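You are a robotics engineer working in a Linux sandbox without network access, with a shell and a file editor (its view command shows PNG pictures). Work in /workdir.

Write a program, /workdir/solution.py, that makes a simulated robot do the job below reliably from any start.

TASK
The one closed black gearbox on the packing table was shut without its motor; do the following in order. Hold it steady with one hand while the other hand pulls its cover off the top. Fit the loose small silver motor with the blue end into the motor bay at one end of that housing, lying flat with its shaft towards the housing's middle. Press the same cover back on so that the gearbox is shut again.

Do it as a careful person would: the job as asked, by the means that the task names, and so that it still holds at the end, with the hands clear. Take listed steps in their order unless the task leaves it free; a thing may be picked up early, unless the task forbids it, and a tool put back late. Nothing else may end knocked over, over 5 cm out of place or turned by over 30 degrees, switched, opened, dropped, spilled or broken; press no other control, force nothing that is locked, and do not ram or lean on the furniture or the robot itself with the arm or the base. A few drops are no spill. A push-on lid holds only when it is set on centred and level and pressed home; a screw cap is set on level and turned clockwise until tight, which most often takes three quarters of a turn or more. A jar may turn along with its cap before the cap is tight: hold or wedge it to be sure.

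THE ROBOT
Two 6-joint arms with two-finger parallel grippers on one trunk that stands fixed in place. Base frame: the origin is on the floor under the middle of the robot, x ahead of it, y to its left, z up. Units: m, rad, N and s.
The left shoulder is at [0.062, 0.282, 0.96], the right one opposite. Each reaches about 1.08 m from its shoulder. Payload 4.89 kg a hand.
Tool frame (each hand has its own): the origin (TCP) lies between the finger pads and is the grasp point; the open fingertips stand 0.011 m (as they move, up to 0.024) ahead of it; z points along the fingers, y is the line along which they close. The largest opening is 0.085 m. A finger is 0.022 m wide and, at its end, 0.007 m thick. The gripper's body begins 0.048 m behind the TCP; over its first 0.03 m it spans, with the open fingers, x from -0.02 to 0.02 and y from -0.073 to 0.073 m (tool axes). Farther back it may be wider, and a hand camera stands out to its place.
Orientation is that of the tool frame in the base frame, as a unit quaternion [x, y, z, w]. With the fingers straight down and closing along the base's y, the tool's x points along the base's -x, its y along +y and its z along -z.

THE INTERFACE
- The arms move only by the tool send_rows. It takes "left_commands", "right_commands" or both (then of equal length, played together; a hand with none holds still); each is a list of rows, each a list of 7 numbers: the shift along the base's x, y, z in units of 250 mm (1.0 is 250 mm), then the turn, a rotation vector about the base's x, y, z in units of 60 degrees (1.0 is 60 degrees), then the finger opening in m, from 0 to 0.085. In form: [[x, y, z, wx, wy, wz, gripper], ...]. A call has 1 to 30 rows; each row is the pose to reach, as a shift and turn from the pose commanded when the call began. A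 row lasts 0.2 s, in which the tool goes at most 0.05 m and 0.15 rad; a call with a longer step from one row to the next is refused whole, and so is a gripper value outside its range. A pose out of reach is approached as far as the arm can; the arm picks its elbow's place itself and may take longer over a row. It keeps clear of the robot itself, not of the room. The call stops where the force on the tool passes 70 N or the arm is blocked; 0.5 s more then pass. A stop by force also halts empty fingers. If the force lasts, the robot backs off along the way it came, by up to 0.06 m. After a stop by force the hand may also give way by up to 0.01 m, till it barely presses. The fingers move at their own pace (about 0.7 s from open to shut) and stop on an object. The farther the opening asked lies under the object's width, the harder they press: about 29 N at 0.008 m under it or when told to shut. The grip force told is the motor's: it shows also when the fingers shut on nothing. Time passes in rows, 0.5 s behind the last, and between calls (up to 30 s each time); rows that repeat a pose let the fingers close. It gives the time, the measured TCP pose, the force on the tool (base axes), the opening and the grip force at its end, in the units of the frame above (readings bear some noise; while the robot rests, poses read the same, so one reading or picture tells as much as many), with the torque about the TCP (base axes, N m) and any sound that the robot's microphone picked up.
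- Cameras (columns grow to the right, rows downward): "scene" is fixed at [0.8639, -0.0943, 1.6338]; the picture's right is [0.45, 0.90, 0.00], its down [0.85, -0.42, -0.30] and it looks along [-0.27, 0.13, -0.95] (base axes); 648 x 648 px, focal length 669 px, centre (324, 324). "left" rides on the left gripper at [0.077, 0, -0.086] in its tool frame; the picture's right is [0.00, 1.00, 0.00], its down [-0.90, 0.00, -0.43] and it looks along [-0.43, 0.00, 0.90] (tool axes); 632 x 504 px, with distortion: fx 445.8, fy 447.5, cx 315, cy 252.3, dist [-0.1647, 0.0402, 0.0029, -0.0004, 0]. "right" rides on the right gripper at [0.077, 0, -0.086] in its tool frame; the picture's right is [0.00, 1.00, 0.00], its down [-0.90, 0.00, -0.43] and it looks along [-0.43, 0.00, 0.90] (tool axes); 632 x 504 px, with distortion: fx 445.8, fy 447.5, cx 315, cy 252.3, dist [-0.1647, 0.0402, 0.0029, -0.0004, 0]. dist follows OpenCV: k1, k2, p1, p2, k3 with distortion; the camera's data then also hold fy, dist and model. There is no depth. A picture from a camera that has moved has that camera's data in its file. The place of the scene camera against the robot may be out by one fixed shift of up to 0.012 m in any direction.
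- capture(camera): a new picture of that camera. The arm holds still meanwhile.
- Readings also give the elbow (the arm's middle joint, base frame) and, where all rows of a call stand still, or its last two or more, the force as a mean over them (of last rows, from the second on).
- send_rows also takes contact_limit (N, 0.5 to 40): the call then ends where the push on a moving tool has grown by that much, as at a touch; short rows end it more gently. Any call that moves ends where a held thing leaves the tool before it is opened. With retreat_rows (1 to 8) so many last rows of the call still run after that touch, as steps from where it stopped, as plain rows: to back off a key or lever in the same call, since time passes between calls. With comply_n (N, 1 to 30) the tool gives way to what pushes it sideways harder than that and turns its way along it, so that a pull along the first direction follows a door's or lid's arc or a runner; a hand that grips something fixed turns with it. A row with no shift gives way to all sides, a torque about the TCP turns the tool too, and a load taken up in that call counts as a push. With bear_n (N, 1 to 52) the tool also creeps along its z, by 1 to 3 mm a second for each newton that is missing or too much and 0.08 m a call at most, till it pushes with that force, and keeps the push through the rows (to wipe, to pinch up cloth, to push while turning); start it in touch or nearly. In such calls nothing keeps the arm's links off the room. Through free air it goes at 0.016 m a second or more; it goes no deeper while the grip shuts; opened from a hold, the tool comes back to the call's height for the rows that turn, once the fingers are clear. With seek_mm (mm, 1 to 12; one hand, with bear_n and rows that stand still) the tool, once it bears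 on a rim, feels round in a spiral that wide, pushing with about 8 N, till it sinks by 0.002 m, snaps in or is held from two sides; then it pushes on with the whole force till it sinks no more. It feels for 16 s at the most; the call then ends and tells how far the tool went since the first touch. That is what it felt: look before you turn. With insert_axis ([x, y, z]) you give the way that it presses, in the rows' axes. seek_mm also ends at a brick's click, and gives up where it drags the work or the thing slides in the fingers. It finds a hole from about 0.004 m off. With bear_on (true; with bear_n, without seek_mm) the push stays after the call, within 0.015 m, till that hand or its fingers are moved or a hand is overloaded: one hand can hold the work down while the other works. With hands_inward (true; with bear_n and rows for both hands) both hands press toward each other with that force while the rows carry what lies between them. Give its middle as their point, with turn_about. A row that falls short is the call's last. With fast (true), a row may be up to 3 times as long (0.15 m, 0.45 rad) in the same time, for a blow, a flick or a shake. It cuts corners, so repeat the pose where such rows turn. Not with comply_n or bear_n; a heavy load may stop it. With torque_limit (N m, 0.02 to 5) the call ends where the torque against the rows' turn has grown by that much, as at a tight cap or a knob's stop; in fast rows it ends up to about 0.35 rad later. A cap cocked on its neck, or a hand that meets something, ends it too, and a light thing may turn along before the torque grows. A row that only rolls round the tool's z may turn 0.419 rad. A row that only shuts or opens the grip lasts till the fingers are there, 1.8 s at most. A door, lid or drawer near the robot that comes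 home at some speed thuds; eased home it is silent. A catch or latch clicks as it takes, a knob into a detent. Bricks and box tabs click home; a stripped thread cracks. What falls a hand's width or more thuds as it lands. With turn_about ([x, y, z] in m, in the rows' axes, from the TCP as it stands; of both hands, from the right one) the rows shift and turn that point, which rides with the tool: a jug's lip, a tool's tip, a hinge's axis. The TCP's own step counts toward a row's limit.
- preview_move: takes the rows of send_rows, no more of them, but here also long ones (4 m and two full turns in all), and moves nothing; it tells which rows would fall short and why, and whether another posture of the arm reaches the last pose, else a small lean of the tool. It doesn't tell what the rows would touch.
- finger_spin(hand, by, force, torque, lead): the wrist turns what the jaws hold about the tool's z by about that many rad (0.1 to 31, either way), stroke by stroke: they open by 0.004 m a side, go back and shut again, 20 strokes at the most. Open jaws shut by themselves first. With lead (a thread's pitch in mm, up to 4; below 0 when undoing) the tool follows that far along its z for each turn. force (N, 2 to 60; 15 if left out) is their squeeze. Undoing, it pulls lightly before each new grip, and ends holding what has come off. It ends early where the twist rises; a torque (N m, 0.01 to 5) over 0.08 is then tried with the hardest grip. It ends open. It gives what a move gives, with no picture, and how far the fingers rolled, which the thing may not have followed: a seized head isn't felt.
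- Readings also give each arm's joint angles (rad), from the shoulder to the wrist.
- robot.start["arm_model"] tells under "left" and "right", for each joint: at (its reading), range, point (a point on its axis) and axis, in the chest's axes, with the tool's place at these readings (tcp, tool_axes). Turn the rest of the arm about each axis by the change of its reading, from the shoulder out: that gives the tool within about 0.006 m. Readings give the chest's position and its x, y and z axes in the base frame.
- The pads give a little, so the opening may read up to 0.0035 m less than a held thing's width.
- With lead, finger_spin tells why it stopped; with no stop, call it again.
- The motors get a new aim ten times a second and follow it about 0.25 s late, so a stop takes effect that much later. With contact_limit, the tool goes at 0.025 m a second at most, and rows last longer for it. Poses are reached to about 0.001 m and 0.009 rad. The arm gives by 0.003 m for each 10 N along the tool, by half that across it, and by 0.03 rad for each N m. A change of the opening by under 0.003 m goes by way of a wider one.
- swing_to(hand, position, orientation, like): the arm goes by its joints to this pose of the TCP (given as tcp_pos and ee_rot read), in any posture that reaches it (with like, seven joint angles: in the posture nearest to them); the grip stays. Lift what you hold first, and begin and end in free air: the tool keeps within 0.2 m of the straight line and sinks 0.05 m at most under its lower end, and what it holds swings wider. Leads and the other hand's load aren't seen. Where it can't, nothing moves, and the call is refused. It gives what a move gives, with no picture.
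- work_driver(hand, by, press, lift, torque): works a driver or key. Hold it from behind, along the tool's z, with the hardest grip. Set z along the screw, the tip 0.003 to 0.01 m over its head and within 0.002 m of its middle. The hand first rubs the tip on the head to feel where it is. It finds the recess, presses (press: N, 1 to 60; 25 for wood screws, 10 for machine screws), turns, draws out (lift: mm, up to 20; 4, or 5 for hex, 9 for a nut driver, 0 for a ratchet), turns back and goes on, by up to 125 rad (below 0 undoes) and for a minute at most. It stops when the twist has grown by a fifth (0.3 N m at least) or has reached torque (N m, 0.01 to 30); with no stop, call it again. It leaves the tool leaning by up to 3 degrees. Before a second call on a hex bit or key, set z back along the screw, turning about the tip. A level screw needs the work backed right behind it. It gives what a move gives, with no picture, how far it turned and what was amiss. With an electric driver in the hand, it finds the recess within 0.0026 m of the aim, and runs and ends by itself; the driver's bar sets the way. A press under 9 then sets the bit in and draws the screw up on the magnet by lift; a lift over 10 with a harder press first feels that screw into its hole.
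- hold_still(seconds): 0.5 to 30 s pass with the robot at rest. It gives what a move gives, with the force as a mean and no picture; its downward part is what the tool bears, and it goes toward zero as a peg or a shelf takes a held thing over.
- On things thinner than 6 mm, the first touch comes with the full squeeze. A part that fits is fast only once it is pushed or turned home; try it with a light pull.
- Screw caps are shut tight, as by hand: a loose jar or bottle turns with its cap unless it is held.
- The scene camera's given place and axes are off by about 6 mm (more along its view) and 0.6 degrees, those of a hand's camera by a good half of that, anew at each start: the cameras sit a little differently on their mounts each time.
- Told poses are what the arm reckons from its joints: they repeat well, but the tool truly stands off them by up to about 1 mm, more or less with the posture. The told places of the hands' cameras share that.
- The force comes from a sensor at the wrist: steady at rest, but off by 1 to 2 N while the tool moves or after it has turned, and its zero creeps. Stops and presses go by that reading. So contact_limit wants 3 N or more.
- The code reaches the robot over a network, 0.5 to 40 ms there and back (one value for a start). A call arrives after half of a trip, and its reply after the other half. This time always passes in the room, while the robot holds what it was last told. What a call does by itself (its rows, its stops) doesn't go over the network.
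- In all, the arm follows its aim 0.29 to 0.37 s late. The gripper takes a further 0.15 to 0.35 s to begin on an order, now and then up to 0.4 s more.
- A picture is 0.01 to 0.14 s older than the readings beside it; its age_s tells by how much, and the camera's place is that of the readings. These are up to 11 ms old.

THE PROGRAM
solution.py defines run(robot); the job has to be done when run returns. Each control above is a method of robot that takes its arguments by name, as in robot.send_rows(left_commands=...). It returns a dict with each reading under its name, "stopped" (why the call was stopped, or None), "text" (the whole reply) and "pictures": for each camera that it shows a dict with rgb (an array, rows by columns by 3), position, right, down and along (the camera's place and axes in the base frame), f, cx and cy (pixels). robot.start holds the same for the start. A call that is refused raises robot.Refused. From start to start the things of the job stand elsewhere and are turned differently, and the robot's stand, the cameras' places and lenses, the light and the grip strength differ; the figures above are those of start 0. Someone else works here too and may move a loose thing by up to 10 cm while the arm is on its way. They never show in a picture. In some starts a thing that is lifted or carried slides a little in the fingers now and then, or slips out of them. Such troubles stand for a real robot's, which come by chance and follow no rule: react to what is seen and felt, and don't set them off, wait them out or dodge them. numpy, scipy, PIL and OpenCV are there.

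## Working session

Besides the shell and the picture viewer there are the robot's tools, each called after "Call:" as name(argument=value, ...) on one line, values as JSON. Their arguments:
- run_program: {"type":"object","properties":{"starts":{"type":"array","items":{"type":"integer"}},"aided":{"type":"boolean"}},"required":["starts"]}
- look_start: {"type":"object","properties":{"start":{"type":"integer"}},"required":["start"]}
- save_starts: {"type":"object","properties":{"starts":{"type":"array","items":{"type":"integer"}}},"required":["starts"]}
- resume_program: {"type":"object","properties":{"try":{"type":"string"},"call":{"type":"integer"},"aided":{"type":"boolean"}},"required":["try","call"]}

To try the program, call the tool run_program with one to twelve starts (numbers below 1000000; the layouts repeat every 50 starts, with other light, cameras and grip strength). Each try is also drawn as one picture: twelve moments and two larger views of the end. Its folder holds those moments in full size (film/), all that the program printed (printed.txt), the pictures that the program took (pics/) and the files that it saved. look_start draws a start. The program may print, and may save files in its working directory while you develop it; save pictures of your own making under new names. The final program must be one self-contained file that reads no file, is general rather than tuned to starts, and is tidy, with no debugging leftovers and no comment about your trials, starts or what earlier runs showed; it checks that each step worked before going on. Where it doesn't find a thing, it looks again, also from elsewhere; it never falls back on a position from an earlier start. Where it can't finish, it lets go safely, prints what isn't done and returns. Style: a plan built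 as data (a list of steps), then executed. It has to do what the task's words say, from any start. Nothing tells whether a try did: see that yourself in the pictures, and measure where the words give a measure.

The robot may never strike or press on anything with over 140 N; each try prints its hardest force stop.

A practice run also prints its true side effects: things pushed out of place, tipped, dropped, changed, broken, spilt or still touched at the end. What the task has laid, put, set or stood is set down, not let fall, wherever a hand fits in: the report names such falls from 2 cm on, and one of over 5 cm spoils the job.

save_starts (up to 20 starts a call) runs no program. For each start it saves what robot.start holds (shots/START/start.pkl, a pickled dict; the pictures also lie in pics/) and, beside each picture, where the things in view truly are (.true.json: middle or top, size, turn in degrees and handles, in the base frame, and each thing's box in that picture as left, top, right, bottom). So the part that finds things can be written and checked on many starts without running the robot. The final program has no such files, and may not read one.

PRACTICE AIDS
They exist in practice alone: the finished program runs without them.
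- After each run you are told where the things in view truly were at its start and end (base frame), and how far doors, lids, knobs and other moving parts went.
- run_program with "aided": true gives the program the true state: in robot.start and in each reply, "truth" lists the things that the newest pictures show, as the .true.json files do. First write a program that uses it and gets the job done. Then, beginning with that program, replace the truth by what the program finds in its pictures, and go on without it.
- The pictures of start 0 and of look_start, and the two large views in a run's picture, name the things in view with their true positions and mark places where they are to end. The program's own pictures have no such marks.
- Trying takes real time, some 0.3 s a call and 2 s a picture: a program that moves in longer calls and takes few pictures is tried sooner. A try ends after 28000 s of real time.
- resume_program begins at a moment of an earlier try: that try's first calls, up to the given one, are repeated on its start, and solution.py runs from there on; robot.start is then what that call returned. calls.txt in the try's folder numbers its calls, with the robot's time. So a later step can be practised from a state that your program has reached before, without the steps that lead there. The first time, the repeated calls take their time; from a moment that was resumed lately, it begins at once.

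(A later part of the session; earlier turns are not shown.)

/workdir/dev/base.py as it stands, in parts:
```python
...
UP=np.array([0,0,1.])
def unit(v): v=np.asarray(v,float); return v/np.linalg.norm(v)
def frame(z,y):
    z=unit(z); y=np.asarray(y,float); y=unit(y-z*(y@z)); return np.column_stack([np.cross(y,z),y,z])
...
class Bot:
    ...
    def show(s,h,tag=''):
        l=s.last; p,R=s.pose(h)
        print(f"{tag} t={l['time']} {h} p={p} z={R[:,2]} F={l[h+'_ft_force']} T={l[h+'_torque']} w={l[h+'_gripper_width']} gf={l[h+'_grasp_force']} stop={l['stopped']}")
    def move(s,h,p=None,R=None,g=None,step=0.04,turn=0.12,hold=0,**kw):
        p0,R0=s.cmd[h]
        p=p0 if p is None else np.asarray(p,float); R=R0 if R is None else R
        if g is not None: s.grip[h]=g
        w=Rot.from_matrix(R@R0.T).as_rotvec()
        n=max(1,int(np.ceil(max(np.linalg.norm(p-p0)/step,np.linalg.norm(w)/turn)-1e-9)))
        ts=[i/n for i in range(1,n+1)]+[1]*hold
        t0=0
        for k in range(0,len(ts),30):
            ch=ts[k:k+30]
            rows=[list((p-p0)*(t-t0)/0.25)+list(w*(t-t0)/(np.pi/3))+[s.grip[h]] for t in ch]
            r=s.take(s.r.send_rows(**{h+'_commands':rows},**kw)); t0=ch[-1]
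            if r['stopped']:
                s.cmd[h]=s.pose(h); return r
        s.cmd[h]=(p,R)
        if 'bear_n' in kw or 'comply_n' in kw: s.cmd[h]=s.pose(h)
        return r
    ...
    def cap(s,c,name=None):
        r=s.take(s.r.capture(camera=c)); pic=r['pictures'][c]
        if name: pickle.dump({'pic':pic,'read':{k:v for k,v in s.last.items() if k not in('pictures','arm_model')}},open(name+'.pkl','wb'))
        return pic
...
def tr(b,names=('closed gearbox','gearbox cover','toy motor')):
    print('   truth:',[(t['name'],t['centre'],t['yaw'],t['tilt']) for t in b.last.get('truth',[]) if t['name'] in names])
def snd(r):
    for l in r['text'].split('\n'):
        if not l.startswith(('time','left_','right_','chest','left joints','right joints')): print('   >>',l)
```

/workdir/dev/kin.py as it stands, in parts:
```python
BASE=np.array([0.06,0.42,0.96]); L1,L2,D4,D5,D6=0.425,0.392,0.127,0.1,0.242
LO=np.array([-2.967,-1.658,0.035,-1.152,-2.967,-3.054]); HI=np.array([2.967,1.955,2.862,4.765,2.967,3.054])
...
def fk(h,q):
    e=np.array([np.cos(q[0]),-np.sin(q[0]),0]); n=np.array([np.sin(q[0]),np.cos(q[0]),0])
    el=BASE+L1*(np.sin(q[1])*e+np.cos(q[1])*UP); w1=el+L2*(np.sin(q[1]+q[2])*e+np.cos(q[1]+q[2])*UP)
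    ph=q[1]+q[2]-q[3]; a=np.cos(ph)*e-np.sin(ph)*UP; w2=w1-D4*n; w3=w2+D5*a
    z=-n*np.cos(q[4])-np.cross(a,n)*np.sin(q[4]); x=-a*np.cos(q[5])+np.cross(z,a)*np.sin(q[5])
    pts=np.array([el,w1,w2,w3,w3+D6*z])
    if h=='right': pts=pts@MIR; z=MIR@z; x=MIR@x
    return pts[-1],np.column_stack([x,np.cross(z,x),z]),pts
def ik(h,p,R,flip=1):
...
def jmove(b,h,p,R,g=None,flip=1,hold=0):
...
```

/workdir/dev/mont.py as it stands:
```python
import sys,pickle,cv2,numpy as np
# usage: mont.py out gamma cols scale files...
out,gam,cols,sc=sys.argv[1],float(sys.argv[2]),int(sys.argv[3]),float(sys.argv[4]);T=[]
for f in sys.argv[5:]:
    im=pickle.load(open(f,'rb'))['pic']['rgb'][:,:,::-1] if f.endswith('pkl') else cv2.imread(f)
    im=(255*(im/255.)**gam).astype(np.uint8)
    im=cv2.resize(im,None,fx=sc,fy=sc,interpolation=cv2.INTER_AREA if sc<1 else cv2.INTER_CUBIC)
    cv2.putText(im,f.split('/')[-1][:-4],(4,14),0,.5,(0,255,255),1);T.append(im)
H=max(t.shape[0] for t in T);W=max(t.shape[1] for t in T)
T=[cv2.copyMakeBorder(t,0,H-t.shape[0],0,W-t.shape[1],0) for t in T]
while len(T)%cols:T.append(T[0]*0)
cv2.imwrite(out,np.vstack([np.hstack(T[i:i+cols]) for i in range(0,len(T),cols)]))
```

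Call:
run_program(starts=[1], aided=true)

```text
start 1: the program ran to its end; ended at 37 s after 28 calls; force stops 0; side effects: housing shut is still touched; housing shut/cap is still touched; picture: runs/006_start1/film.png
truly, at the start (base frame, m): closed gearbox middle [0.75, -0.042, 0.765], turned 45.0 degrees; toy motor middle [0.634, -0.01, 0.768], turned 105.0 degrees; motor bay top [0.722, -0.07, 0.762], turned 45.0 degrees; top left spares cabinet drawer middle [0.896, 0.183, 1.008], slid to 0.0 (shut 0.0, open 0.125); second left spares cabinet drawer middle [0.896, 0.183, 0.935], slid to 0.0 (shut 0.0, open 0.125); third left spares cabinet drawer middle [0.896, 0.183, 0.862], slid to 0.0 (shut 0.0, open 0.125); bottom left spares cabinet drawer middle [0.896, 0.183, 0.789], slid to 0.0 (shut 0.0, open 0.125); gearbox cover middle [0.75, -0.042, 0.776], turned 45.0 degrees; third second spares cabinet drawer middle [0.965, 0.114, 0.862], slid to 0.0 (shut 0.0, open 0.125); bottom second spares cabinet drawer middle [0.965, 0.114, 0.789], slid to 0.0 (shut 0.0, open 0.125)
truly, at the end (base frame, m): closed gearbox middle [0.75, -0.042, 0.774], turned 45.0 degrees; toy motor middle [0.634, -0.01, 0.768], turned 105.0 degrees; motor bay top [0.723, -0.069, 0.769], turned 45.0 degrees; gearbox cover middle [0.75, -0.042, 0.784], turned 45.0 degrees; bottom second spares cabinet drawer middle [0.965, 0.114, 0.789], slid to 0.0 (shut 0.0, open 0.125); toothed rack middle [1.005, 0.016, 0.775], turned -29.0 degrees; bottom left spares cabinet drawer middle [0.896, 0.183, 0.789], slid to 0.0 (shut 0.0, open 0.125); third second spares cabinet drawer middle [0.965, 0.114, 0.862], slid to 0.0 (shut 0.0, open 0.125); third left spares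 cabinet drawer middle [0.896, 0.183, 0.862], slid to 0.0 (shut 0.0, open 0.125); bottom third spares cabinet drawer middle [1.033, 0.046, 0.789], slid to 0.0 (shut 0.0, open 0.125); toothed rack middle [1.033, 0.039, 0.775], turned -52.0 degrees; second left spares cabinet drawer middle [0.896, 0.183, 0.935], slid to 0.0 (shut 0.0, open 0.125); toothed rack middle [1.06, 0.063, 0.775], turned -46.0 degrees; top left spares cabinet drawer middle [0.896, 0.183, 1.008], slid to 0.0 (shut 0.0, open 0.125); bottom right spares cabinet drawer middle [1.102, -0.023, 0.789], slid to 0.0 (shut 0.0, open 0.125); third right spares cabinet drawer middle [1.102, -0.023, 0.862], slid to 0.0 (shut 0.0, open 0.125)
truly, parts that move: top left spares cabinet drawer slides from 0 (shut) to 125 (open) mm: 0 at the start, 0 to 0 on the way, 0 at the end; second left spares cabinet drawer slides from 0 (shut) to 125 (open) mm: 0 at the start, 0 to 0 on the way, 0 at the end; third left spares cabinet drawer slides from 0 (shut) to 125 (open) mm: 0 at the start, 0 to 0 on the way, 0 at the end; bottom left spares cabinet drawer slides from 0 (shut) to 125 (open) mm: 0 at the start, 0 to 0 on the way, 0 at the end; third second spares cabinet drawer slides from 0 (shut) to 125 (open) mm: 0 at the start, 0 to 0 on the way, 0 at the end; bottom second spares cabinet drawer slides from 0 (shut) to 125 (open) mm: 0 at the start, 0 to 0 on the way, 0 at the end; bottom third spares cabinet drawer slides from 0 (shut) to 125 (open) mm: 0 at the start, 0 to 0 on the way, 0 at the end; bottom right spares cabinet drawer slides from 0 (shut) to 125 (open) mm: 0 at the start, 0 to 0 on the way, 0 at the end
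52 gf=0.1 stop=None
grip t=21.6 right p=[ 0.709  -0.0828  0.785 ] z=[ 0.4997  0.5027 -0.7054] F=[-0.1, -0.9, 0.5] T=[0.26, 0.22, 0.23] w=0.026 gf=31.6 stop=None
 t=21.6 left p=[ 0.75   -0.0417  0.7963] z=[-0.0008  0.0018 -1.    ] F=[1.6, -2.7, -4.5] T=[0.16, -0.12, -0.11] w=0.026 gf=31.7 stop=None
1 t=22.9 left p=[ 0.75   -0.0418  0.7968] z=[-0.0008  0.0018 -1.    ] F=[1.6, -2.5, -6.1] T=[0.28, -0.06, -0.08] w=0.026 gf=31.8 stop=None
      R [-0.2, -0.8, 1.0] 0.026
2 t=24.2 left p=[ 0.7501 -0.0421  0.7969] z=[-0.0015  0.0037 -1.    ] F=[1.4, -2.6, -6.1] T=[0.24, 0.21, 0.07] w=0.026 gf=31.4 stop=None
      R [0.5, -0.9, 1.9] 0.026
3 t=25.5 left p=[ 0.75   -0.0422  0.7978] z=[ 0.0011  0.0026 -1.    ] F=[1.4, -2.3, -7.8] T=[0.32, 0.15, 0.04] w=0.026 gf=31.8 stop=None
      R [0.4, -0.9, 3.1] 0.026
4 t=26.8 left p=[ 0.7501 -0.0422  0.7983] z=[ 0.0022  0.0052 -1.    ] F=[1.2, -2.5, -8.7] T=[0.24, 0.0, -0.02] w=0.026 gf=32.0 stop=None
      R [0.4, -1.0, 4.3] 0.026
5 t=28.1 left p=[ 0.7502 -0.0422  0.7993] z=[ 0.004  0.006 -1.   ] F=[0.8, -2.5, -11.1] T=[0.37, -0.23, -0.02] w=0.026 gf=31.7 stop=None
      R [0.9, -0.9, 6.3] 0.026
6 t=29.4 left p=[ 0.7502 -0.0421  0.7997] z=[ 0.004  0.006 -1.   ] F=[1.3, -2.8, -11.7] T=[0.36, -0.06, 0.0] w=0.026 gf=31.6 stop=None
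      R [0.3, -1.1, 7.0] 0.026
7 t=30.7 left p=[ 0.7502 -0.0419  0.8006] z=[ 0.0059  0.0068 -1.    ] F=[2.0, -3.1, -12.5] T=[0.45, -0.04, 0.04] w=0.026 gf=32.2 stop=None
      R [-0.5, -0.5, 7.7] 0.026
8 t=32.0 left p=[ 0.7502 -0.0419  0.8012] z=[ 0.0059  0.0068 -1.    ] F=[2.0, -3.0, -14.0] T=[0.47, -0.06, -0.01] w=0.026 gf=31.7 stop=None
      R [0.0, -0.7, 8.8] 0.026
9 t=33.3 left p=[ 0.75   -0.0418  0.8016] z=[ 0.0069  0.0094 -0.9999] F=[2.7, -3.0, -14.3] T=[0.46, 0.01, 0.05] w=0.026 gf=31.5 stop=None
      R [-0.6, -0.5, 9.7] 0.026
10 t=34.5 left p=[ 0.7503 -0.0419  0.8022] z=[ 0.0043  0.0105 -0.9999] F=[1.9, -2.6, -15.7] T=[0.38, -0.35, -0.07] w=0.026 gf=31.8 stop=None
      R [0.3, -0.7, 10.8] 0.026
11 t=35.8 left p=[ 0.7503 -0.042   0.8031] z=[ 0.0069  0.0094 -0.9999] F=[2.6, -3.5, -16.2] T=[0.59, -0.13, 0.1] w=0.026 gf=31.8 stop=None
      R [-1.2, 0.2, 11.6] 0.026
12 t=37.1 left p=[ 0.7505 -0.0419  0.804 ] z=[ 0.0069  0.0094 -0.9999] F=[2.4, -2.9, -18.2] T=[0.43, -0.31, -0.06] w=0.026 gf=32.2 stop=None
      R [-0.7, -0.5, 13.2] 0.026
   truth: [('closed gearbox', [0.75, -0.042, 0.774], 45.0, 2), ('toy motor', [0.634, -0.01, 0.768], 105.0, 0), ('gearbox cover', [0.75, -0.042, 0.784], 45.0, 1)]
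```

```bash
cd /workdir/runs/006_start1; head -9 printed.txt | cut -c1-300;  python3 /workdir/dev/mont.py /workdir/pics/m.png 0.6 3 0.8 l0.pkl l1.pkl r0.pkl r1.pkl s0.pkl film/11*
```

```text
pre t=8.6 left p=[ 0.7498 -0.0419  0.7956] z=[-0.0034  0.0029 -1.    ] F=[1.5, -2.1, -3.8] T=[0.25, 0.09, -0.04] w=0.0504 gf=0.0 stop=None
grip t=10.7 left p=[ 0.7498 -0.0419  0.7956] z=[-0.0034  0.0029 -1.    ] F=[1.2, -2.2, -3.9] T=[0.25, 0.06, -0.03] w=0.026 gf=31.7 stop=None
lift t=12.4 left p=[ 0.7498 -0.0418  0.8062] z=[-0.0034  0.0029 -1.    ] F=[1.6, -2.3, -4.3] T=[0.28, 0.11, -0.05] w=0.026 gf=31.9 stop=None
   truth: [('closed gearbox', [0.749, -0.042, 0.776], 45.0, 0), ('toy motor', [0.634, -0.01, 0.768], 105.0, 0), ('gearbox cover', [0.749, -0.042, 0.786], 45.0, 0)]
down t=14.1 left p=[ 0.7499 -0.0416  0.7963] z=[-0.0034  0.0029 -1.    ] F=[0.9, -2.2, -3.8] T=[0.26, 0.01, -0.03] w=0.026 gf=31.3 stop=None
pre t=16.8 right p=[ 0.6684 -0.1226  0.8416] z=[ 0.4977  0.4999 -0.7088] F=[0.6, -1.9, -0.3] T=[0.2, 0.08, 0.17] w=0.0452 gf=0.0 stop=None
at t=19.5 right p=[ 0.7091 -0.0829  0.785 ] z=[ 0.4997  0.5027 -0.7054] F=[0.1, -1.4, 0.2] T=[0.11, 0.08, 0.11] w=0.0452 gf=0.1 stop=None
grip t=21.6 right p=[ 0.709  -0.0828  0.785 ] z=[ 0.4997  0.5027 -0.7054] F=[-0.1, -0.9, 0.5] T=[0.26, 0.22, 0.23] w=0.026 gf=31.6 stop=None
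 t=21.6 left p=[ 0.75   -0.0417  0.7963] z=[-0.0008  0.0018 -1.    ] F=[1.6, -2.7, -4.5] T=[0.16, -0.12, -0.11] w=0.026 gf=31.7 stop=None
```

View /workdir/pics/m.png

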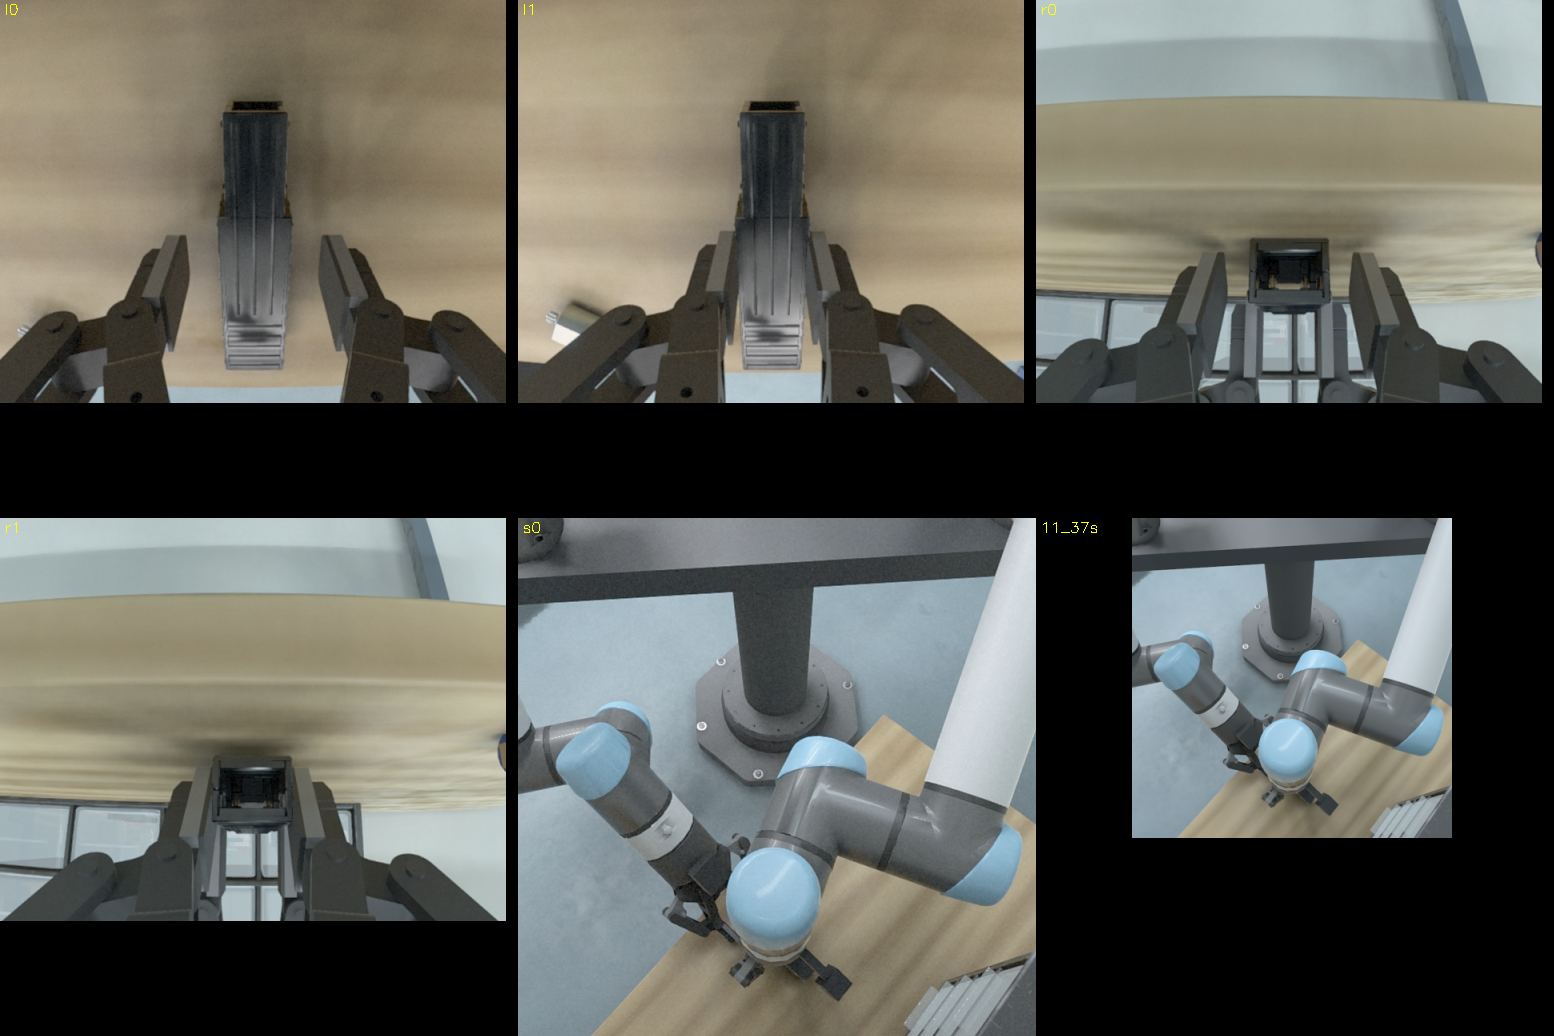

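```bash
cd /workdir/dev; tail -5 ../runs/006_start1/calls.txt; cat > e3.py <<'E'
def run(robot):
    b=Bot(robot); b.grip={'left':0,'right':0}
    p=b.cmd['left'][0]
    for i in range(1,16):
        r=b.move('left',p+UP*0.002*i,hold=1); l=b.last; print(i,l['left_tcp_pos'][2],l['left_ft_force'],l['left_gripper_width'],'R',l['right_tcp_pos'][2],l['right_ft_force'],l['right_gripper_width']); snd(r)
    b.cap('right','r1'); b.cap('left','l1'); tr(b)
E
cat base.py kin.py e3.py > ../solution.py
```

```text
24 34.5 s send_rows
25 35.8 s send_rows
26 37.1 s send_rows
27 37.1 s capture
28 37.1 s capture
```

Call:
resume_program(try="runs/006_start1", call=28, aided=true)

```text
start 1: the program ran to its end; ended at 54 s after 17 calls; force stops 0; side effects: housing shut was pushed out of place; housing shut is still touched; housing shut/cap is still touched; picture: runs/007_start1/film.png
truly, at the start (base frame, m): closed gearbox middle [0.75, -0.042, 0.765], turned 45.0 degrees; toy motor middle [0.634, -0.01, 0.768], turned 105.0 degrees; motor bay top [0.722, -0.07, 0.762], turned 45.0 degrees; top left spares cabinet drawer middle [0.896, 0.183, 1.008], slid to 0.0 (shut 0.0, open 0.125); second left spares cabinet drawer middle [0.896, 0.183, 0.935], slid to 0.0 (shut 0.0, open 0.125); third left spares cabinet drawer middle [0.896, 0.183, 0.862], slid to 0.0 (shut 0.0, open 0.125); bottom left spares cabinet drawer middle [0.896, 0.183, 0.789], slid to 0.0 (shut 0.0, open 0.125); gearbox cover middle [0.75, -0.042, 0.776], turned 45.0 degrees; third second spares cabinet drawer middle [0.965, 0.114, 0.862], slid to 0.0 (shut 0.0, open 0.125); bottom second spares cabinet drawer middle [0.965, 0.114, 0.789], slid to 0.0 (shut 0.0, open 0.125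)
truly, at the end (base frame, m): closed gearbox middle [0.75, -0.042, 0.796], turned 45.0 degrees; toy motor middle [0.634, -0.01, 0.768], turned 105.0 degrees; motor bay top [0.726, -0.066, 0.778], turned 45.0 degrees; gearbox cover middle [0.747, -0.044, 0.806], turned 45.0 degrees; third second spares cabinet drawer middle [0.965, 0.114, 0.862], slid to 0.0 (shut 0.0, open 0.125); bottom second spares cabinet drawer middle [0.965, 0.114, 0.789], slid to 0.0 (shut 0.0, open 0.125); third left spares cabinet drawer middle [0.896, 0.183, 0.862], slid to 0.0 (shut 0.0, open 0.125); toothed rack middle [1.005, 0.016, 0.775], turned -29.0 degrees; bottom left spares cabinet drawer middle [0.896, 0.183, 0.789], slid to 0.0 (shut 0.0, open 0.125); second left spares cabinet drawer middle [0.896, 0.183, 0.935], slid to 0.0 (shut 0.0, open 0.125); bottom third spares cabinet drawer middle [1.033, 0.046, 0.789], slid to 0.0 (shut 0.0, open 0.125); toothed rack middle [1.033, 0.039, 0.775], turned -52.0 degrees; top left spares cabinet drawer middle [0.896, 0.183, 1.008], slid to 0.0 (shut 0.0, open 0.125); toothed rack middle [1.06, 0.063, 0.775], turned -46.0 degrees; third right spares cabinet drawer middle [1.102, -0.023, 0.862], slid to 0.0 (shut 0.0, open 0.125); bottom right spares cabinet drawer middle [1.102, -0.023, 0.789], slid to 0.0 (shut 0.0, open 0.125)
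truly, parts that move: top left spares cabinet drawer slides from 0 (shut) to 125 (open) mm: 0 at the start, 0 to 0 on the way, 0 at the end; second left spares cabinet drawer slides from 0 (shut) to 125 (open) mm: 0 at the start, 0 to 0 on the way, 0 at the end; third left spares cabinet drawer slides from 0 (shut) to 125 (open) mm: 0 at the start, 0 to 0 on the way, 0 at the end; bottom left spares cabinet drawer slides from 0 (shut) to 125 (open) mm: 0 at the start, 0 to 0 on the way, 0 at the end; third second spares cabinet drawer slides from 0 (shut) to 125 (open) mm: 0 at the start, 0 to 0 on the way, 0 at the end; bottom second spares cabinet drawer slides from 0 (shut) to 125 (open) mm: 0 at the start, 0 to 0 on the way, 0 at the end; bottom third spares cabinet drawer slides from 0 (shut) to 125 (open) mm: 0 at the start, 0 to 0 on the way, 0 at the end; bottom right spares cabinet drawer slides from 0 (shut) to 125 (open) mm: 0 at the start, 0 to 0 on the way, 0 at the end
1 0.805 [3.9, -3.2, -19.5] 0.026 R 0.7917 [-2.0, -0.4, 14.5] 0.026
2 0.807 [2.3, -3.6, -20.9] 0.026 R 0.7926 [-1.0, 0.0, 15.6] 0.026
3 0.8091 [1.5, -4.1, -21.2] 0.026 R 0.7929 [0.3, 0.3, 16.2] 0.026
4 0.811 [1.5, -3.9, -20.9] 0.026 R 0.793 [-0.4, 0.6, 15.9] 0.026
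5 0.8126 [0.8, -4.5, -21.7] 0.026 R 0.7933 [1.0, 1.1, 16.9] 0.026
6 0.8139 [0.4, -5.9, -22.1] 0.026 R 0.7935 [1.3, 2.1, 17.3] 0.026
7 0.8158 [0.1, -6.4, -23.0] 0.026 R 0.7939 [1.3, 3.0, 18.2] 0.026
8 0.8172 [-0.8, -6.5, -23.5] 0.026 R 0.7942 [2.6, 3.1, 18.8] 0.026
9 0.8192 [-0.6, -7.0, -24.5] 0.026 R 0.7946 [2.4, 3.5, 19.6] 0.026
10 0.8207 [-0.9, -6.8, -24.8] 0.026 R 0.7948 [2.5, 3.7, 20.1] 0.026
11 0.8225 [-0.8, -8.4, -24.9] 0.026 R 0.7948 [2.8, 5.1, 19.8] 0.026
12 0.8247 [-1.8, -8.4, -24.9] 0.026 R 0.795 [4.1, 4.9, 20.3] 0.026
13 0.8266 [-2.6, -8.3, -25.3] 0.026 R 0.7951 [4.3, 5.0, 20.3] 0.026
14 0.8284 [-2.7, -9.6, -25.6] 0.026 R 0.7954 [4.7, 6.1, 20.7] 0.026
15 0.8299 [-2.9, -10.3, -26.4] 0.026 R 0.7956 [5.2, 6.7, 21.1] 0.026
   truth: [('closed gearbox', [0.75, -0.042, 0.796], 45.0, 22), ('toy motor', [0.634, -0.01, 0.768], 105.0, 0), ('gearbox cover', [0.747, -0.044, 0.806], 45.0, 22)]
```

```bash
cd /workdir/dev; sed -i 's/L1,L2,D4,D5,D6=0.425,0.392,0.127,0.1,0.242/L1,L2,D4,D5,D6=0.425,0.3922,0.1333,0.0997,0.242/' kin.py; cat >> kin.py <<'E'
class Cam:
    def __init__(s,pic):
        s.rgb=pic['rgb']; s.p=np.array(pic['position'],float); R=np.column_stack([pic['right'],pic['down'],pic['along']]); s.R=Rot.from_matrix(R).as_matrix()
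        s.K=np.array([[pic['f'],0,pic['cx']],[0,pic.get('fy',pic['f']),pic['cy']],[0,0,1.]]); s.d=np.array(pic.get('dist',np.zeros(5)),float)
    def proj(s,P):
        c=(np.asarray(P,float)-s.p)@s.R; x=c[...,0]/c[...,2]; y=c[...,1]/c[...,2]; r=x*x+y*y; k1,k2,p1,p2,k3=s.d
        f=1+r*(k1+r*(k2+r*k3))
        return np.stack([s.K[0,0]*(x*f+2*p1*x*y+p2*(r+2*x*x))+s.K[0,2],s.K[1,1]*(y*f+p1*(r+2*y*y)+2*p2*x*y)+s.K[1,2]],-1)
    def ray(s,px):
        n=cv2.undistortPointsIter(np.array(px,float).reshape(-1,1,2),s.K,s.d,None,None,(3,30,1e-8)).reshape(-1,2)
        return np.c_[n,np.ones(len(n))]@s.R.T
    def hit(s,px,z):
        d=s.ray(px); return s.p+d*((z-s.p[2])/d[:,2])[:,None]
E
cat base.py kin.py > lib.py; python3 - <<'E'
from lib import *
import glob
for f in glob.glob('../runs/004_start1/*.pkl')[:2]:
    r=pickle.load(open(f,'rb'))['read']
    for h in('left','right'):
        q=r[h+'_joint angles'];q=np.array(q[:2]+q[3:]);p,R,_=fk(h,q);print(p-r[h+'_tcp_pos'])
u=unit([1,1,0])
c=Cam(pickle.load(open('../runs/004_start1/motor.pkl','rb'))['pic'])
print(c.hit([[316,163],[316,183]],0.76)@u)
c=Cam(pickle.load(open('../runs/004_start1/top2.pkl','rb'))['pic'])
print(c.hit([[316,479]],0.76)@u)
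G=np.array([0.66,-0.13,0.76]);v=unit([-1,1,0])
for y in (v,-v):
  for fl in (1,-1): print(ik('right',G,frame(u,y),fl))
E
cat > e4.py <<'E'
def run(robot):
    b=Bot(robot)
    G=np.array([0.75,-0.042,0.76]); u=unit([1,1,0]); v=unit([-1,1,0]); EDGE=0.38
    b.move('right',[0.45,-0.35,0.95])
    RL=frame(-UP,-v); off=0.024
    P=G-u*(0.057-off)
    jmove(b,'left',P+UP*0.1,RL,g=0.05)
    b.move('left',P+UP*(0.0237+0.0125),step=0.02,hold=2); b.show('left','pre')
    r=b.move('left',g=0.0,hold=3); b.show('left','grip'); snd(r)
    over=0.036
    end=G+u*(EDGE-over-G@u)
    P2=end+u*off+UP*(0.0237+0.0125)
    b.move('left',P+UP*0.04,step=0.01); b.move('left',P2+UP*0.004,step=0.02); b.move('left',P2,hold=2); b.cap('left','l0'); tr(b)
    RR=frame(u,-v)
    T=end+u*(0.032-0.0237)+UP*(0.0095-0.011)
    jmove(b,'right',T-u*0.10+UP*0.0,RR,g=0.05); b.show('right','pre'); b.cap('right','r0')
    r=b.move('right',T,step=0.01,hold=2,contact_limit=8); b.show('right','at'); snd(r); b.cap('right','r1')
    r=b.move('right',g=0.0,hold=3); b.show('right','grip'); b.show('left'); snd(r)
    p=b.cmd['left'][0]
    for i in range(1,16):
        r=b.move('left',p+UP*0.002*i,hold=1); l=b.last; print(i,l['left_tcp_pos'][2],l['left_ft_force'],l['left_gripper_width'],'R',l['right_tcp_pos'][2],l['right_ft_force'],l['right_gripper_width']); snd(r)
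    b.cap('right','r2'); b.cap('left','l2'); tr(b)
E
cat lib.py e4.py > ../solution.py
```

```text
[-0.0002  0.0003 -0.0002]
[-0.0003 -0.0014  0.0004]
[-0.0003  0.0009 -0.0002]
[ 0.     -0.0002  0.0002]
[0.3955 0.4016]
[0.3969]
[-0.0338  1.3517  1.765   4.6874  0.7516  0.    ]
[-0.0338  0.8575  2.0177  1.3045 -0.7516  3.1416]
[-0.0338  1.3517  1.765   4.6874  0.7516  3.1416]
[-0.0338  0.8575  2.0177  1.3045 -0.7516  0.    ]
```

```bash
cd /workdir/dev; sed -i "s/EDGE=0.38/EDGE=0.396/; s/    jmove(b,'right',T-u\*0.10+UP\*0.0,RR,g=0.05); /    q=ik('right',T-u*0.12,RR,-1); print(q); r=b.swing('right',T-u*0.12,RR,np.insert(q,2,0)); snd(r); print(joints(b,'right')); b.move('right',T-u*0.06,RR,g=0.05); /" e4.py; cat lib.py e4.py > ../solution.py
```

```text
(no output)
```

Call:
run_program(starts=[1], aided=true)

```text
start 1: the program ran to its end; ended at 41 s after 31 calls; force stops 0; side effects: housing shut was pushed out of place; housing shut is still touched; housing shut/cap is still touched; picture: runs/008_start1/film.png
truly, at the start (base frame, m): closed gearbox middle [0.75, -0.042, 0.765], turned 45.0 degrees; toy motor middle [0.634, -0.01, 0.768], turned 105.0 degrees; motor bay top [0.722, -0.07, 0.762], turned 45.0 degrees; top left spares cabinet drawer middle [0.896, 0.183, 1.008], slid to 0.0 (shut 0.0, open 0.125); second left spares cabinet drawer middle [0.896, 0.183, 0.935], slid to 0.0 (shut 0.0, open 0.125); third left spares cabinet drawer middle [0.896, 0.183, 0.862], slid to 0.0 (shut 0.0, open 0.125); bottom left spares cabinet drawer middle [0.896, 0.183, 0.789], slid to 0.0 (shut 0.0, open 0.125); gearbox cover middle [0.75, -0.042, 0.776], turned 45.0 degrees; third second spares cabinet drawer middle [0.965,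 0.114, 0.862], slid to 0.0 (shut 0.0, open 0.125); bottom second spares cabinet drawer middle [0.965, 0.114, 0.789], slid to 0.0 (shut 0.0, open 0.125)
truly, at the end (base frame, m): closed gearbox middle [0.691, -0.102, 0.766], turned 45.0 degrees; toy motor middle [0.634, -0.01, 0.768], turned 105.0 degrees; motor bay top [0.663, -0.129, 0.762], turned 45.0 degrees; gearbox cover middle [0.691, -0.101, 0.806], turned 45.0 degrees; toothed rack middle [1.005, 0.016, 0.775], turned -29.0 degrees; third second spares cabinet drawer middle [0.965, 0.114, 0.862], slid to 0.0 (shut 0.0, open 0.125); bottom second spares cabinet drawer middle [0.965, 0.114, 0.789], slid to 0.0 (shut 0.0, open 0.125); third left spares cabinet drawer middle [0.896, 0.183, 0.862], slid to 0.0 (shut 0.0, open 0.125); bottom left spares cabinet drawer middle [0.896, 0.183, 0.789], slid to 0.0 (shut 0.0, open 0.125); second left spares cabinet drawer middle [0.896, 0.183, 0.935], slid to 0.0 (shut 0.0, open 0.125); third third spares cabinet drawer middle [1.033, 0.046, 0.862], slid to 0.0 (shut 0.0, open 0.125); bottom third spares cabinet drawer middle [1.033, 0.046, 0.789], slid to 0.0 (shut 0.0, open 0.125); toothed rack middle [1.033, 0.039, 0.775], turned -52.0 degrees; top left spares cabinet drawer middle [0.896, 0.183, 1.008], slid to 0.0 (shut 0.0, open 0.125); toothed rack middle [1.06, 0.063, 0.775], turned -46.0 degrees; third right spares cabinet drawer middle [1.102, -0.023, 0.862], slid to 0.0 (shut 0.0, open 0.125)
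truly, parts that move: top left spares cabinet drawer slides from 0 (shut) to 125 (open) mm: 0 at the start, 0 to 0 on the way, 0 at the end; second left spares cabinet drawer slides from 0 (shut) to 125 (open) mm: 0 at the start, 0 to 0 on the way, 0 at the end; third left spares cabinet drawer slides from 0 (shut) to 125 (open) mm: 0 at the start, 0 to 0 on the way, 0 at the end; bottom left spares cabinet drawer slides from 0 (shut) to 125 (open) mm: 0 at the start, 0 to 0 on the way, 0 at the end; third second spares cabinet drawer slides from 0 (shut) to 125 (open) mm: 0 at the start, 0 to 0 on the way, 0 at the end; bottom second spares cabinet drawer slides from 0 (shut) to 125 (open) mm: 0 at the start, 0 to 0 on the way, 0 at the end; bottom third spares cabinet drawer slides from 0 (shut) to 125 (open) mm: 0 at the start, 0 to 0 on the way, 0 at the end; bottom right spares cabinet drawer slides from 0 (shut) to 125 (open) mm: 0 at the start, 0 to 0 on the way, 0 at the end
pre t=8.1 left p=[ 0.7265 -0.0652  0.796 ] z=[-0.0037 -0.0015 -1.    ] F=[1.1, -2.3, -3.6] T=[0.27, 0.04, -0.03] w=0.0504 gf=0.0 stop=None
grip t=10.2 left p=[ 0.7265 -0.0652  0.7961] z=[-0.0037 -0.0015 -1.    ] F=[1.0, -1.9, -3.4] T=[0.21, 0.03, -0.04] w=0.026 gf=31.4 stop=None
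   truth: [('closed gearbox', [0.69, -0.101, 0.766], 45.0, 0), ('toy motor', [0.634, -0.01, 0.768], 105.0, 0), ('gearbox cover', [0.69, -0.101, 0.776], 45.0, 0)]
[-0.3174  0.8186  2.3122  1.56   -0.468   0.    ]
[-0.321  0.82   2.314  1.562 -0.463 -0.002]
pre t=19.1 right p=[ 0.6141 -0.1776  0.7592] z=[0.7093 0.7049 0.0003] F=[-1.4, 3.6, 2.0] T=[-0.23, 0.06, -0.44] w=0.0504 gf=0.0 stop=None
at t=22.6 right p=[ 0.6569 -0.1352  0.7588] z=[0.7093 0.7049 0.0003] F=[0.0, -0.3, -0.3] T=[0.05, -0.03, 0.03] w=0.0504 gf=0.1 stop=None
grip t=24.7 right p=[ 0.6567 -0.1351  0.7588] z=[ 0.7084  0.7058 -0.0002] F=[-1.1, 0.5, -0.2] T=[0.03, -0.01, 0.04] w=0.026 gf=31.5 stop=None
 t=24.7 left p=[ 0.6675 -0.1242  0.7961] z=[-0.0029 -0.0034 -1.    ] F=[2.3, -2.7, -4.2] T=[0.18, 0.01, -0.03] w=0.026 gf=31.7 stop=None
1 0.7968 [2.3, -2.7, -7.5] 0.026 R 0.7596 [-1.3, 0.2, 2.5] 0.026
2 0.7979 [2.4, -2.7, -10.4] 0.026 R 0.7605 [-1.3, 0.7, 6.0] 0.026
3 0.7986 [4.1, -3.1, -13.6] 0.026 R 0.7611 [-2.8, 0.8, 8.5] 0.026
4 0.7993 [4.0, -3.4, -15.7] 0.026 R 0.7619 [-2.7, 0.9, 10.6] 0.026
5 0.8001 [4.1, -3.8, -18.8] 0.026 R 0.7626 [-3.0, 1.6, 13.6] 0.026
6 0.8085 [1.4, -2.5, -4.2] 0.026 R 0.759 [0.4, 0.2, -0.4] 0.026
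   >> heard: pop
7 0.8101 [1.3, -2.4, -4.1] 0.026 R 0.7591 [0.3, 0.0, -0.4] 0.026
8 0.8122 [1.3, -2.1, -4.0] 0.026 R 0.7591 [0.2, 0.0, -0.2] 0.026
9 0.8139 [1.4, -2.2, -4.2] 0.026 R 0.7591 [0.4, 0.0, -0.2] 0.026
10 0.816 [1.3, -2.5, -4.4] 0.026 R 0.7591 [0.3, 0.0, -0.4] 0.026
11 0.8181 [1.1, -2.1, -4.6] 0.026 R 0.7591 [0.2, 0.0, -0.2] 0.026
12 0.8202 [1.2, -2.4, -4.3] 0.026 R 0.7591 [0.3, 0.0, -0.4] 0.026
13 0.8223 [1.4, -2.4, -4.5] 0.026 R 0.7591 [0.1, 0.0, -0.3] 0.026
14 0.8242 [1.4, -2.1, -4.3] 0.026 R 0.7591 [-0.1, 0.1, -0.5] 0.026
15 0.8262 [1.3, -2.1, -4.2] 0.026 R 0.7591 [0.1, 0.1, -0.3] 0.026
   truth: [('closed gearbox', [0.691, -0.102, 0.766], 45.0, 0), ('toy motor', [0.634, -0.01, 0.768], 105.0, 0), ('gearbox cover', [0.691, -0.101, 0.806], 45.0, 0)]
```

```bash
cd /workdir/dev; cat > e5.py <<'E'
def run(robot):
    b=Bot(robot); b.grip={'left':0,'right':0}
    u=unit([1,1,0]); v=unit([-1,1,0])
    p,R=b.cmd['left']
    b.cap('right','r0')
    P=p-v*0.07+u*0.07; b.move('left',P); P[2]=0.76+0.0237+0.0015+0.008; b.move('left',P,step=0.01,hold=1)
    r=b.move('left',P-UP*0.012,step=0.001,contact_limit=4); b.show('left','touch'); b.cap('left','l0'); tr(b)
    b.move('left',g=0.05,hold=2); b.move('left',P+UP*0.04); b.cap('left','l1'); tr(b)
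    b.cap('right','r1')
    H=np.array([0.691,-0.102,0.76])
    b.move('left',H+UP*0.07-u*0.03,g=0.085);
    b.move('left',H+UP*0.035-u*0.055+u*0.0,frame(-UP*np.cos(0.3)+u*np.sin(0.3),-v),hold=1) if 0 else None
    b.move('left',H+UP*0.045-u*0.035,hold=1); b.cap('left','l2')
    b.move('left',H+UP*0.045+u*0.01,hold=1); b.cap('left','l3')
    M=np.array([0.634,-0.01,0.76])
    b.move('left',H+UP*0.08); 
    a=np.radians(105); m=np.array([np.cos(a),np.sin(a),0]); n=np.cross(UP,m)
    jmove(b,'left',M+UP*0.08,frame(-UP,-n)); b.move('left',M+UP*0.022,hold=1); b.cap('left','m0')
    b.move('left',M+UP*0.05); jmove(b,'left',M+UP*0.05,frame(-UP,m)); b.move('left',M+UP*0.025,frame(-UP*np.cos(.45)-np.cross(m,-UP)*np.sin(.45),m),hold=1); b.cap('left','m1')
E
cat lib.py e5.py > ../solution.py; tail -2 ../runs/008_start1/calls.txt
```

```text
30 41.2 s capture
31 41.2 s capture
```

Call:
resume_program(try="runs/008_start1", call=31, aided=true)

```text
start 1: the program ran to its end; ended at 65 s after 22 calls; force stops 0; side effects: housing shut was pushed out of place; housing shut is still touched; picture: runs/009_start1/film.png
truly, at the start (base frame, m): closed gearbox middle [0.75, -0.042, 0.765], turned 45.0 degrees; toy motor middle [0.634, -0.01, 0.768], turned 105.0 degrees; motor bay top [0.722, -0.07, 0.762], turned 45.0 degrees; top left spares cabinet drawer middle [0.896, 0.183, 1.008], slid to 0.0 (shut 0.0, open 0.125); second left spares cabinet drawer middle [0.896, 0.183, 0.935], slid to 0.0 (shut 0.0, open 0.125); third left spares cabinet drawer middle [0.896, 0.183, 0.862], slid to 0.0 (shut 0.0, open 0.125); bottom left spares cabinet drawer middle [0.896, 0.183, 0.789], slid to 0.0 (shut 0.0, open 0.125); gearbox cover middle [0.75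, -0.042, 0.776], turned 45.0 degrees; third second spares cabinet drawer middle [0.965, 0.114, 0.862], slid to 0.0 (shut 0.0, open 0.125); bottom second spares cabinet drawer middle [0.965, 0.114, 0.789], slid to 0.0 (shut 0.0, open 0.125)
truly, at the end (base frame, m): closed gearbox middle [0.69, -0.102, 0.766], turned 45.0 degrees; toy motor middle [0.634, -0.01, 0.768], turned 105.0 degrees; motor bay top [0.663, -0.129, 0.762], turned 45.0 degrees; gearbox cover middle [0.792, -0.104, 0.765], turned 40.0 degrees; bottom left spares cabinet drawer middle [0.896, 0.183, 0.789], slid to 0.0 (shut 0.0, open 0.125); third left spares cabinet drawer middle [0.896, 0.183, 0.862], slid to 0.0 (shut 0.0, open 0.125); second left spares cabinet drawer middle [0.896, 0.183, 0.935], slid to 0.0 (shut 0.0, open 0.125); bottom second spares cabinet drawer middle [0.965, 0.114, 0.789], slid to 0.0 (shut 0.0, open 0.125); third second spares cabinet drawer middle [0.965, 0.114, 0.862], slid to 0.0 (shut 0.0, open 0.125); top left spares cabinet drawer middle [0.896, 0.183, 1.008], slid to 0.0 (shut 0.0, open 0.125); toothed rack middle [1.005, 0.016, 0.775], turned -29.0 degrees; bottom third spares cabinet drawer middle [1.033, 0.046, 0.789], slid to 0.0 (shut 0.0, open 0.125); third third spares cabinet drawer middle [1.033, 0.046, 0.862], slid to 0.0 (shut 0.0, open 0.125); toothed rack middle [1.033, 0.039, 0.775], turned -52.0 degrees; toothed rack middle [1.06, 0.063, 0.775], turned -46.0 degrees
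truly, parts that move: top left spares cabinet drawer slides from 0 (shut) to 125 (open) mm: 0 at the start, 0 to 0 on the way, 0 at the end; second left spares cabinet drawer slides from 0 (shut) to 125 (open) mm: 0 at the start, 0 to 0 on the way, 0 at the end; third left spares cabinet drawer slides from 0 (shut) to 125 (open) mm: 0 at the start, 0 to 0 on the way, 0 at the end; bottom left spares cabinet drawer slides from 0 (shut) to 125 (open) mm: 0 at the start, 0 to 0 on the way, 0 at the end; third second spares cabinet drawer slides from 0 (shut) to 125 (open) mm: 0 at the start, 0 to 0 on the way, 0 at the end; bottom second spares cabinet drawer slides from 0 (shut) to 125 (open) mm: 0 at the start, 0 to 0 on the way, 0 at the end; bottom third spares cabinet drawer slides from 0 (shut) to 125 (open) mm: 0 at the start, 0 to 0 on the way, 0 at the end; bottom right spares cabinet drawer slides from 0 (shut) to 125 (open) mm: 0 at the start, 0 to 0 on the way, 0 at the end
touch t=46.7 left p=[ 0.7667 -0.1244  0.8142] z=[-0.0037 -0.0015 -1.    ] F=[0.5, -0.2, 0.0] T=[0.04, 0.06, 0.01] w=0.026 gf=30.9 stop=None
   truth: [('closed gearbox', [0.691, -0.102, 0.766], 45.0, 0), ('toy motor', [0.634, -0.01, 0.768], 105.0, 0), ('gearbox cover', [0.79, -0.101, 0.794], 45.0, 0)]
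   truth: [('closed gearbox', [0.691, -0.102, 0.766], 45.0, 0), ('toy motor', [0.634, -0.01, 0.768], 105.0, 0), ('gearbox cover', [0.792, -0.104, 0.765], 40.0, 0)]
```

```bash
cd /workdir/dev; sed -i 's/p=p0 if p is None else np.asarray(p,float)/p=p0 if p is None else np.array(p,float)/' base.py; cat base.py kin.py > lib.py; cd ../runs/009_start1;  python3 /workdir/dev/mont.py /workdir/pics/m.png 0.55 3 0.9 r0.pkl r1.pkl l2.pkl l3.pkl m0.pkl m1.pkl
```

```text
(no output)
```

View /workdir/pics/m.png

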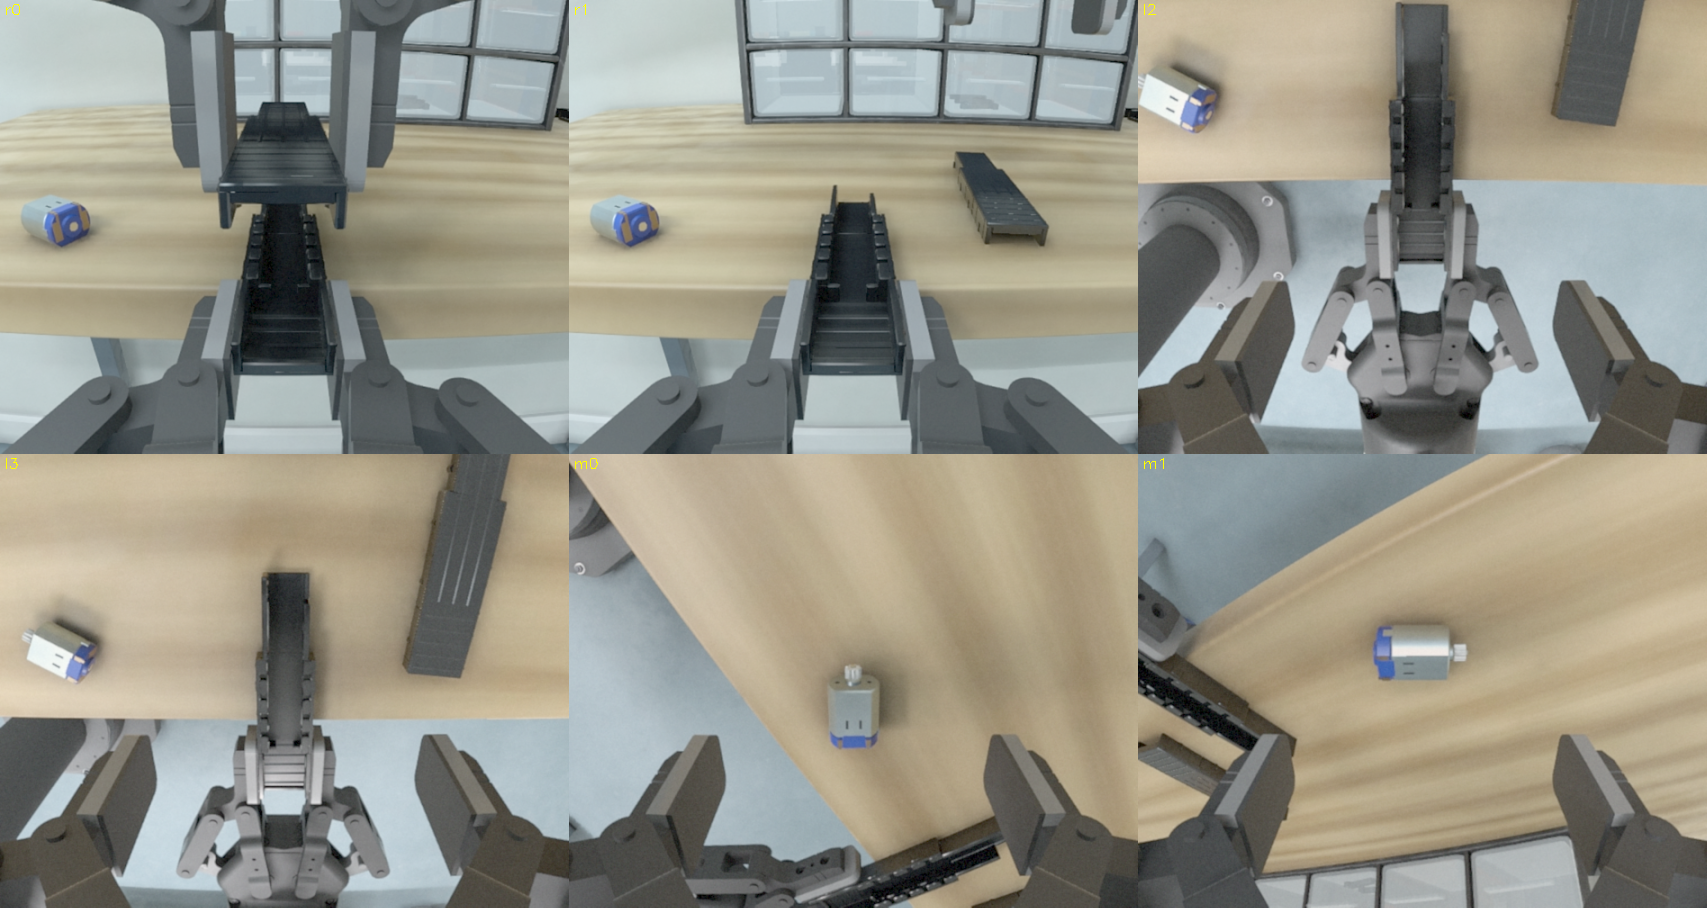

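```bash
cd /workdir/dev; cat >> kin.py <<'E'
def ortho(c,o,a,bb,xs,ys,res):
    X,Y=np.meshgrid(np.arange(xs[0],xs[1],res),np.arange(ys[0],ys[1],res))
    px=c.proj(o+X[...,None]*a+Y[...,None]*bb).astype(np.float32)
    return cv2.remap(c.rgb,px[...,0],px[...,1],cv2.INTER_CUBIC)
def LD(f): return Cam(pickle.load(open(f,'rb'))['pic'])
def grid(im,xs,ys,res,gam=0.5,top=255.):
    im=np.ascontiguousarray((255*np.clip(im[:,:,::-1]/top,0,1)**gam).astype(np.uint8))
    for x in range(int(np.ceil(xs[0]*1000)),int(xs[1]*1000)+1):
        i=int(round((x/1000-xs[0])/res)); cv2.line(im,(i,0),(i,14 if x%5==0 else 6),(0,255,255),1)
        if x%10==0: cv2.putText(im,str(x),(i-8,28),0,.45,(0,255,255),1)
    for y in range(int(np.ceil(ys[0]*1000)),int(ys[1]*1000)+1):
        i=int(round((y/1000-ys[0])/res)); cv2.line(im,(0,i),(14 if y%5==0 else 6,i),(0,255,255),1)
        if y%10==0: cv2.putText(im,str(y),(16,i+4),0,.45,(0,255,255),1)
    return im
E
cat base.py kin.py > lib.py; python3 - <<'E'
from lib import *
u=unit([1,1,0]);v=unit([-1,1,0]);H=np.array([0.6905,-0.1018,0.771]);xs=(-.065,.065);ys=(-.018,.018);res=1e-4
T=[grid(ortho(LD('../runs/009_start1/'+f+'.pkl'),H,u,-v,xs,ys,res),xs,ys,res,0.5,140.) for f in('l3','r1')]
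a=np.radians(105); m=np.array([np.cos(a),np.sin(a),0]); n=np.cross(UP,m);M=np.array([0.634,-0.01,0.775]);xs=(-.02,.02)
t=[grid(ortho(LD('../runs/009_start1/'+f+'.pkl'),M-UP*d,m,-n,xs,ys,res),xs,ys,res,0.8) for f,d in(('m0',0),('m1',0))]
t.append(grid(ortho(LD('../runs/009_start1/m1.pkl'),M-UP*.0075,m,-n,xs,ys,res),xs,ys,res,0.8))
t=np.hstack(t);t=cv2.copyMakeBorder(t,0,0,0,T[0].shape[1]-t.shape[1],0)
cv2.imwrite('../pics/m.png',np.vstack(T+[t]))
E
```

```text
(no output)
```

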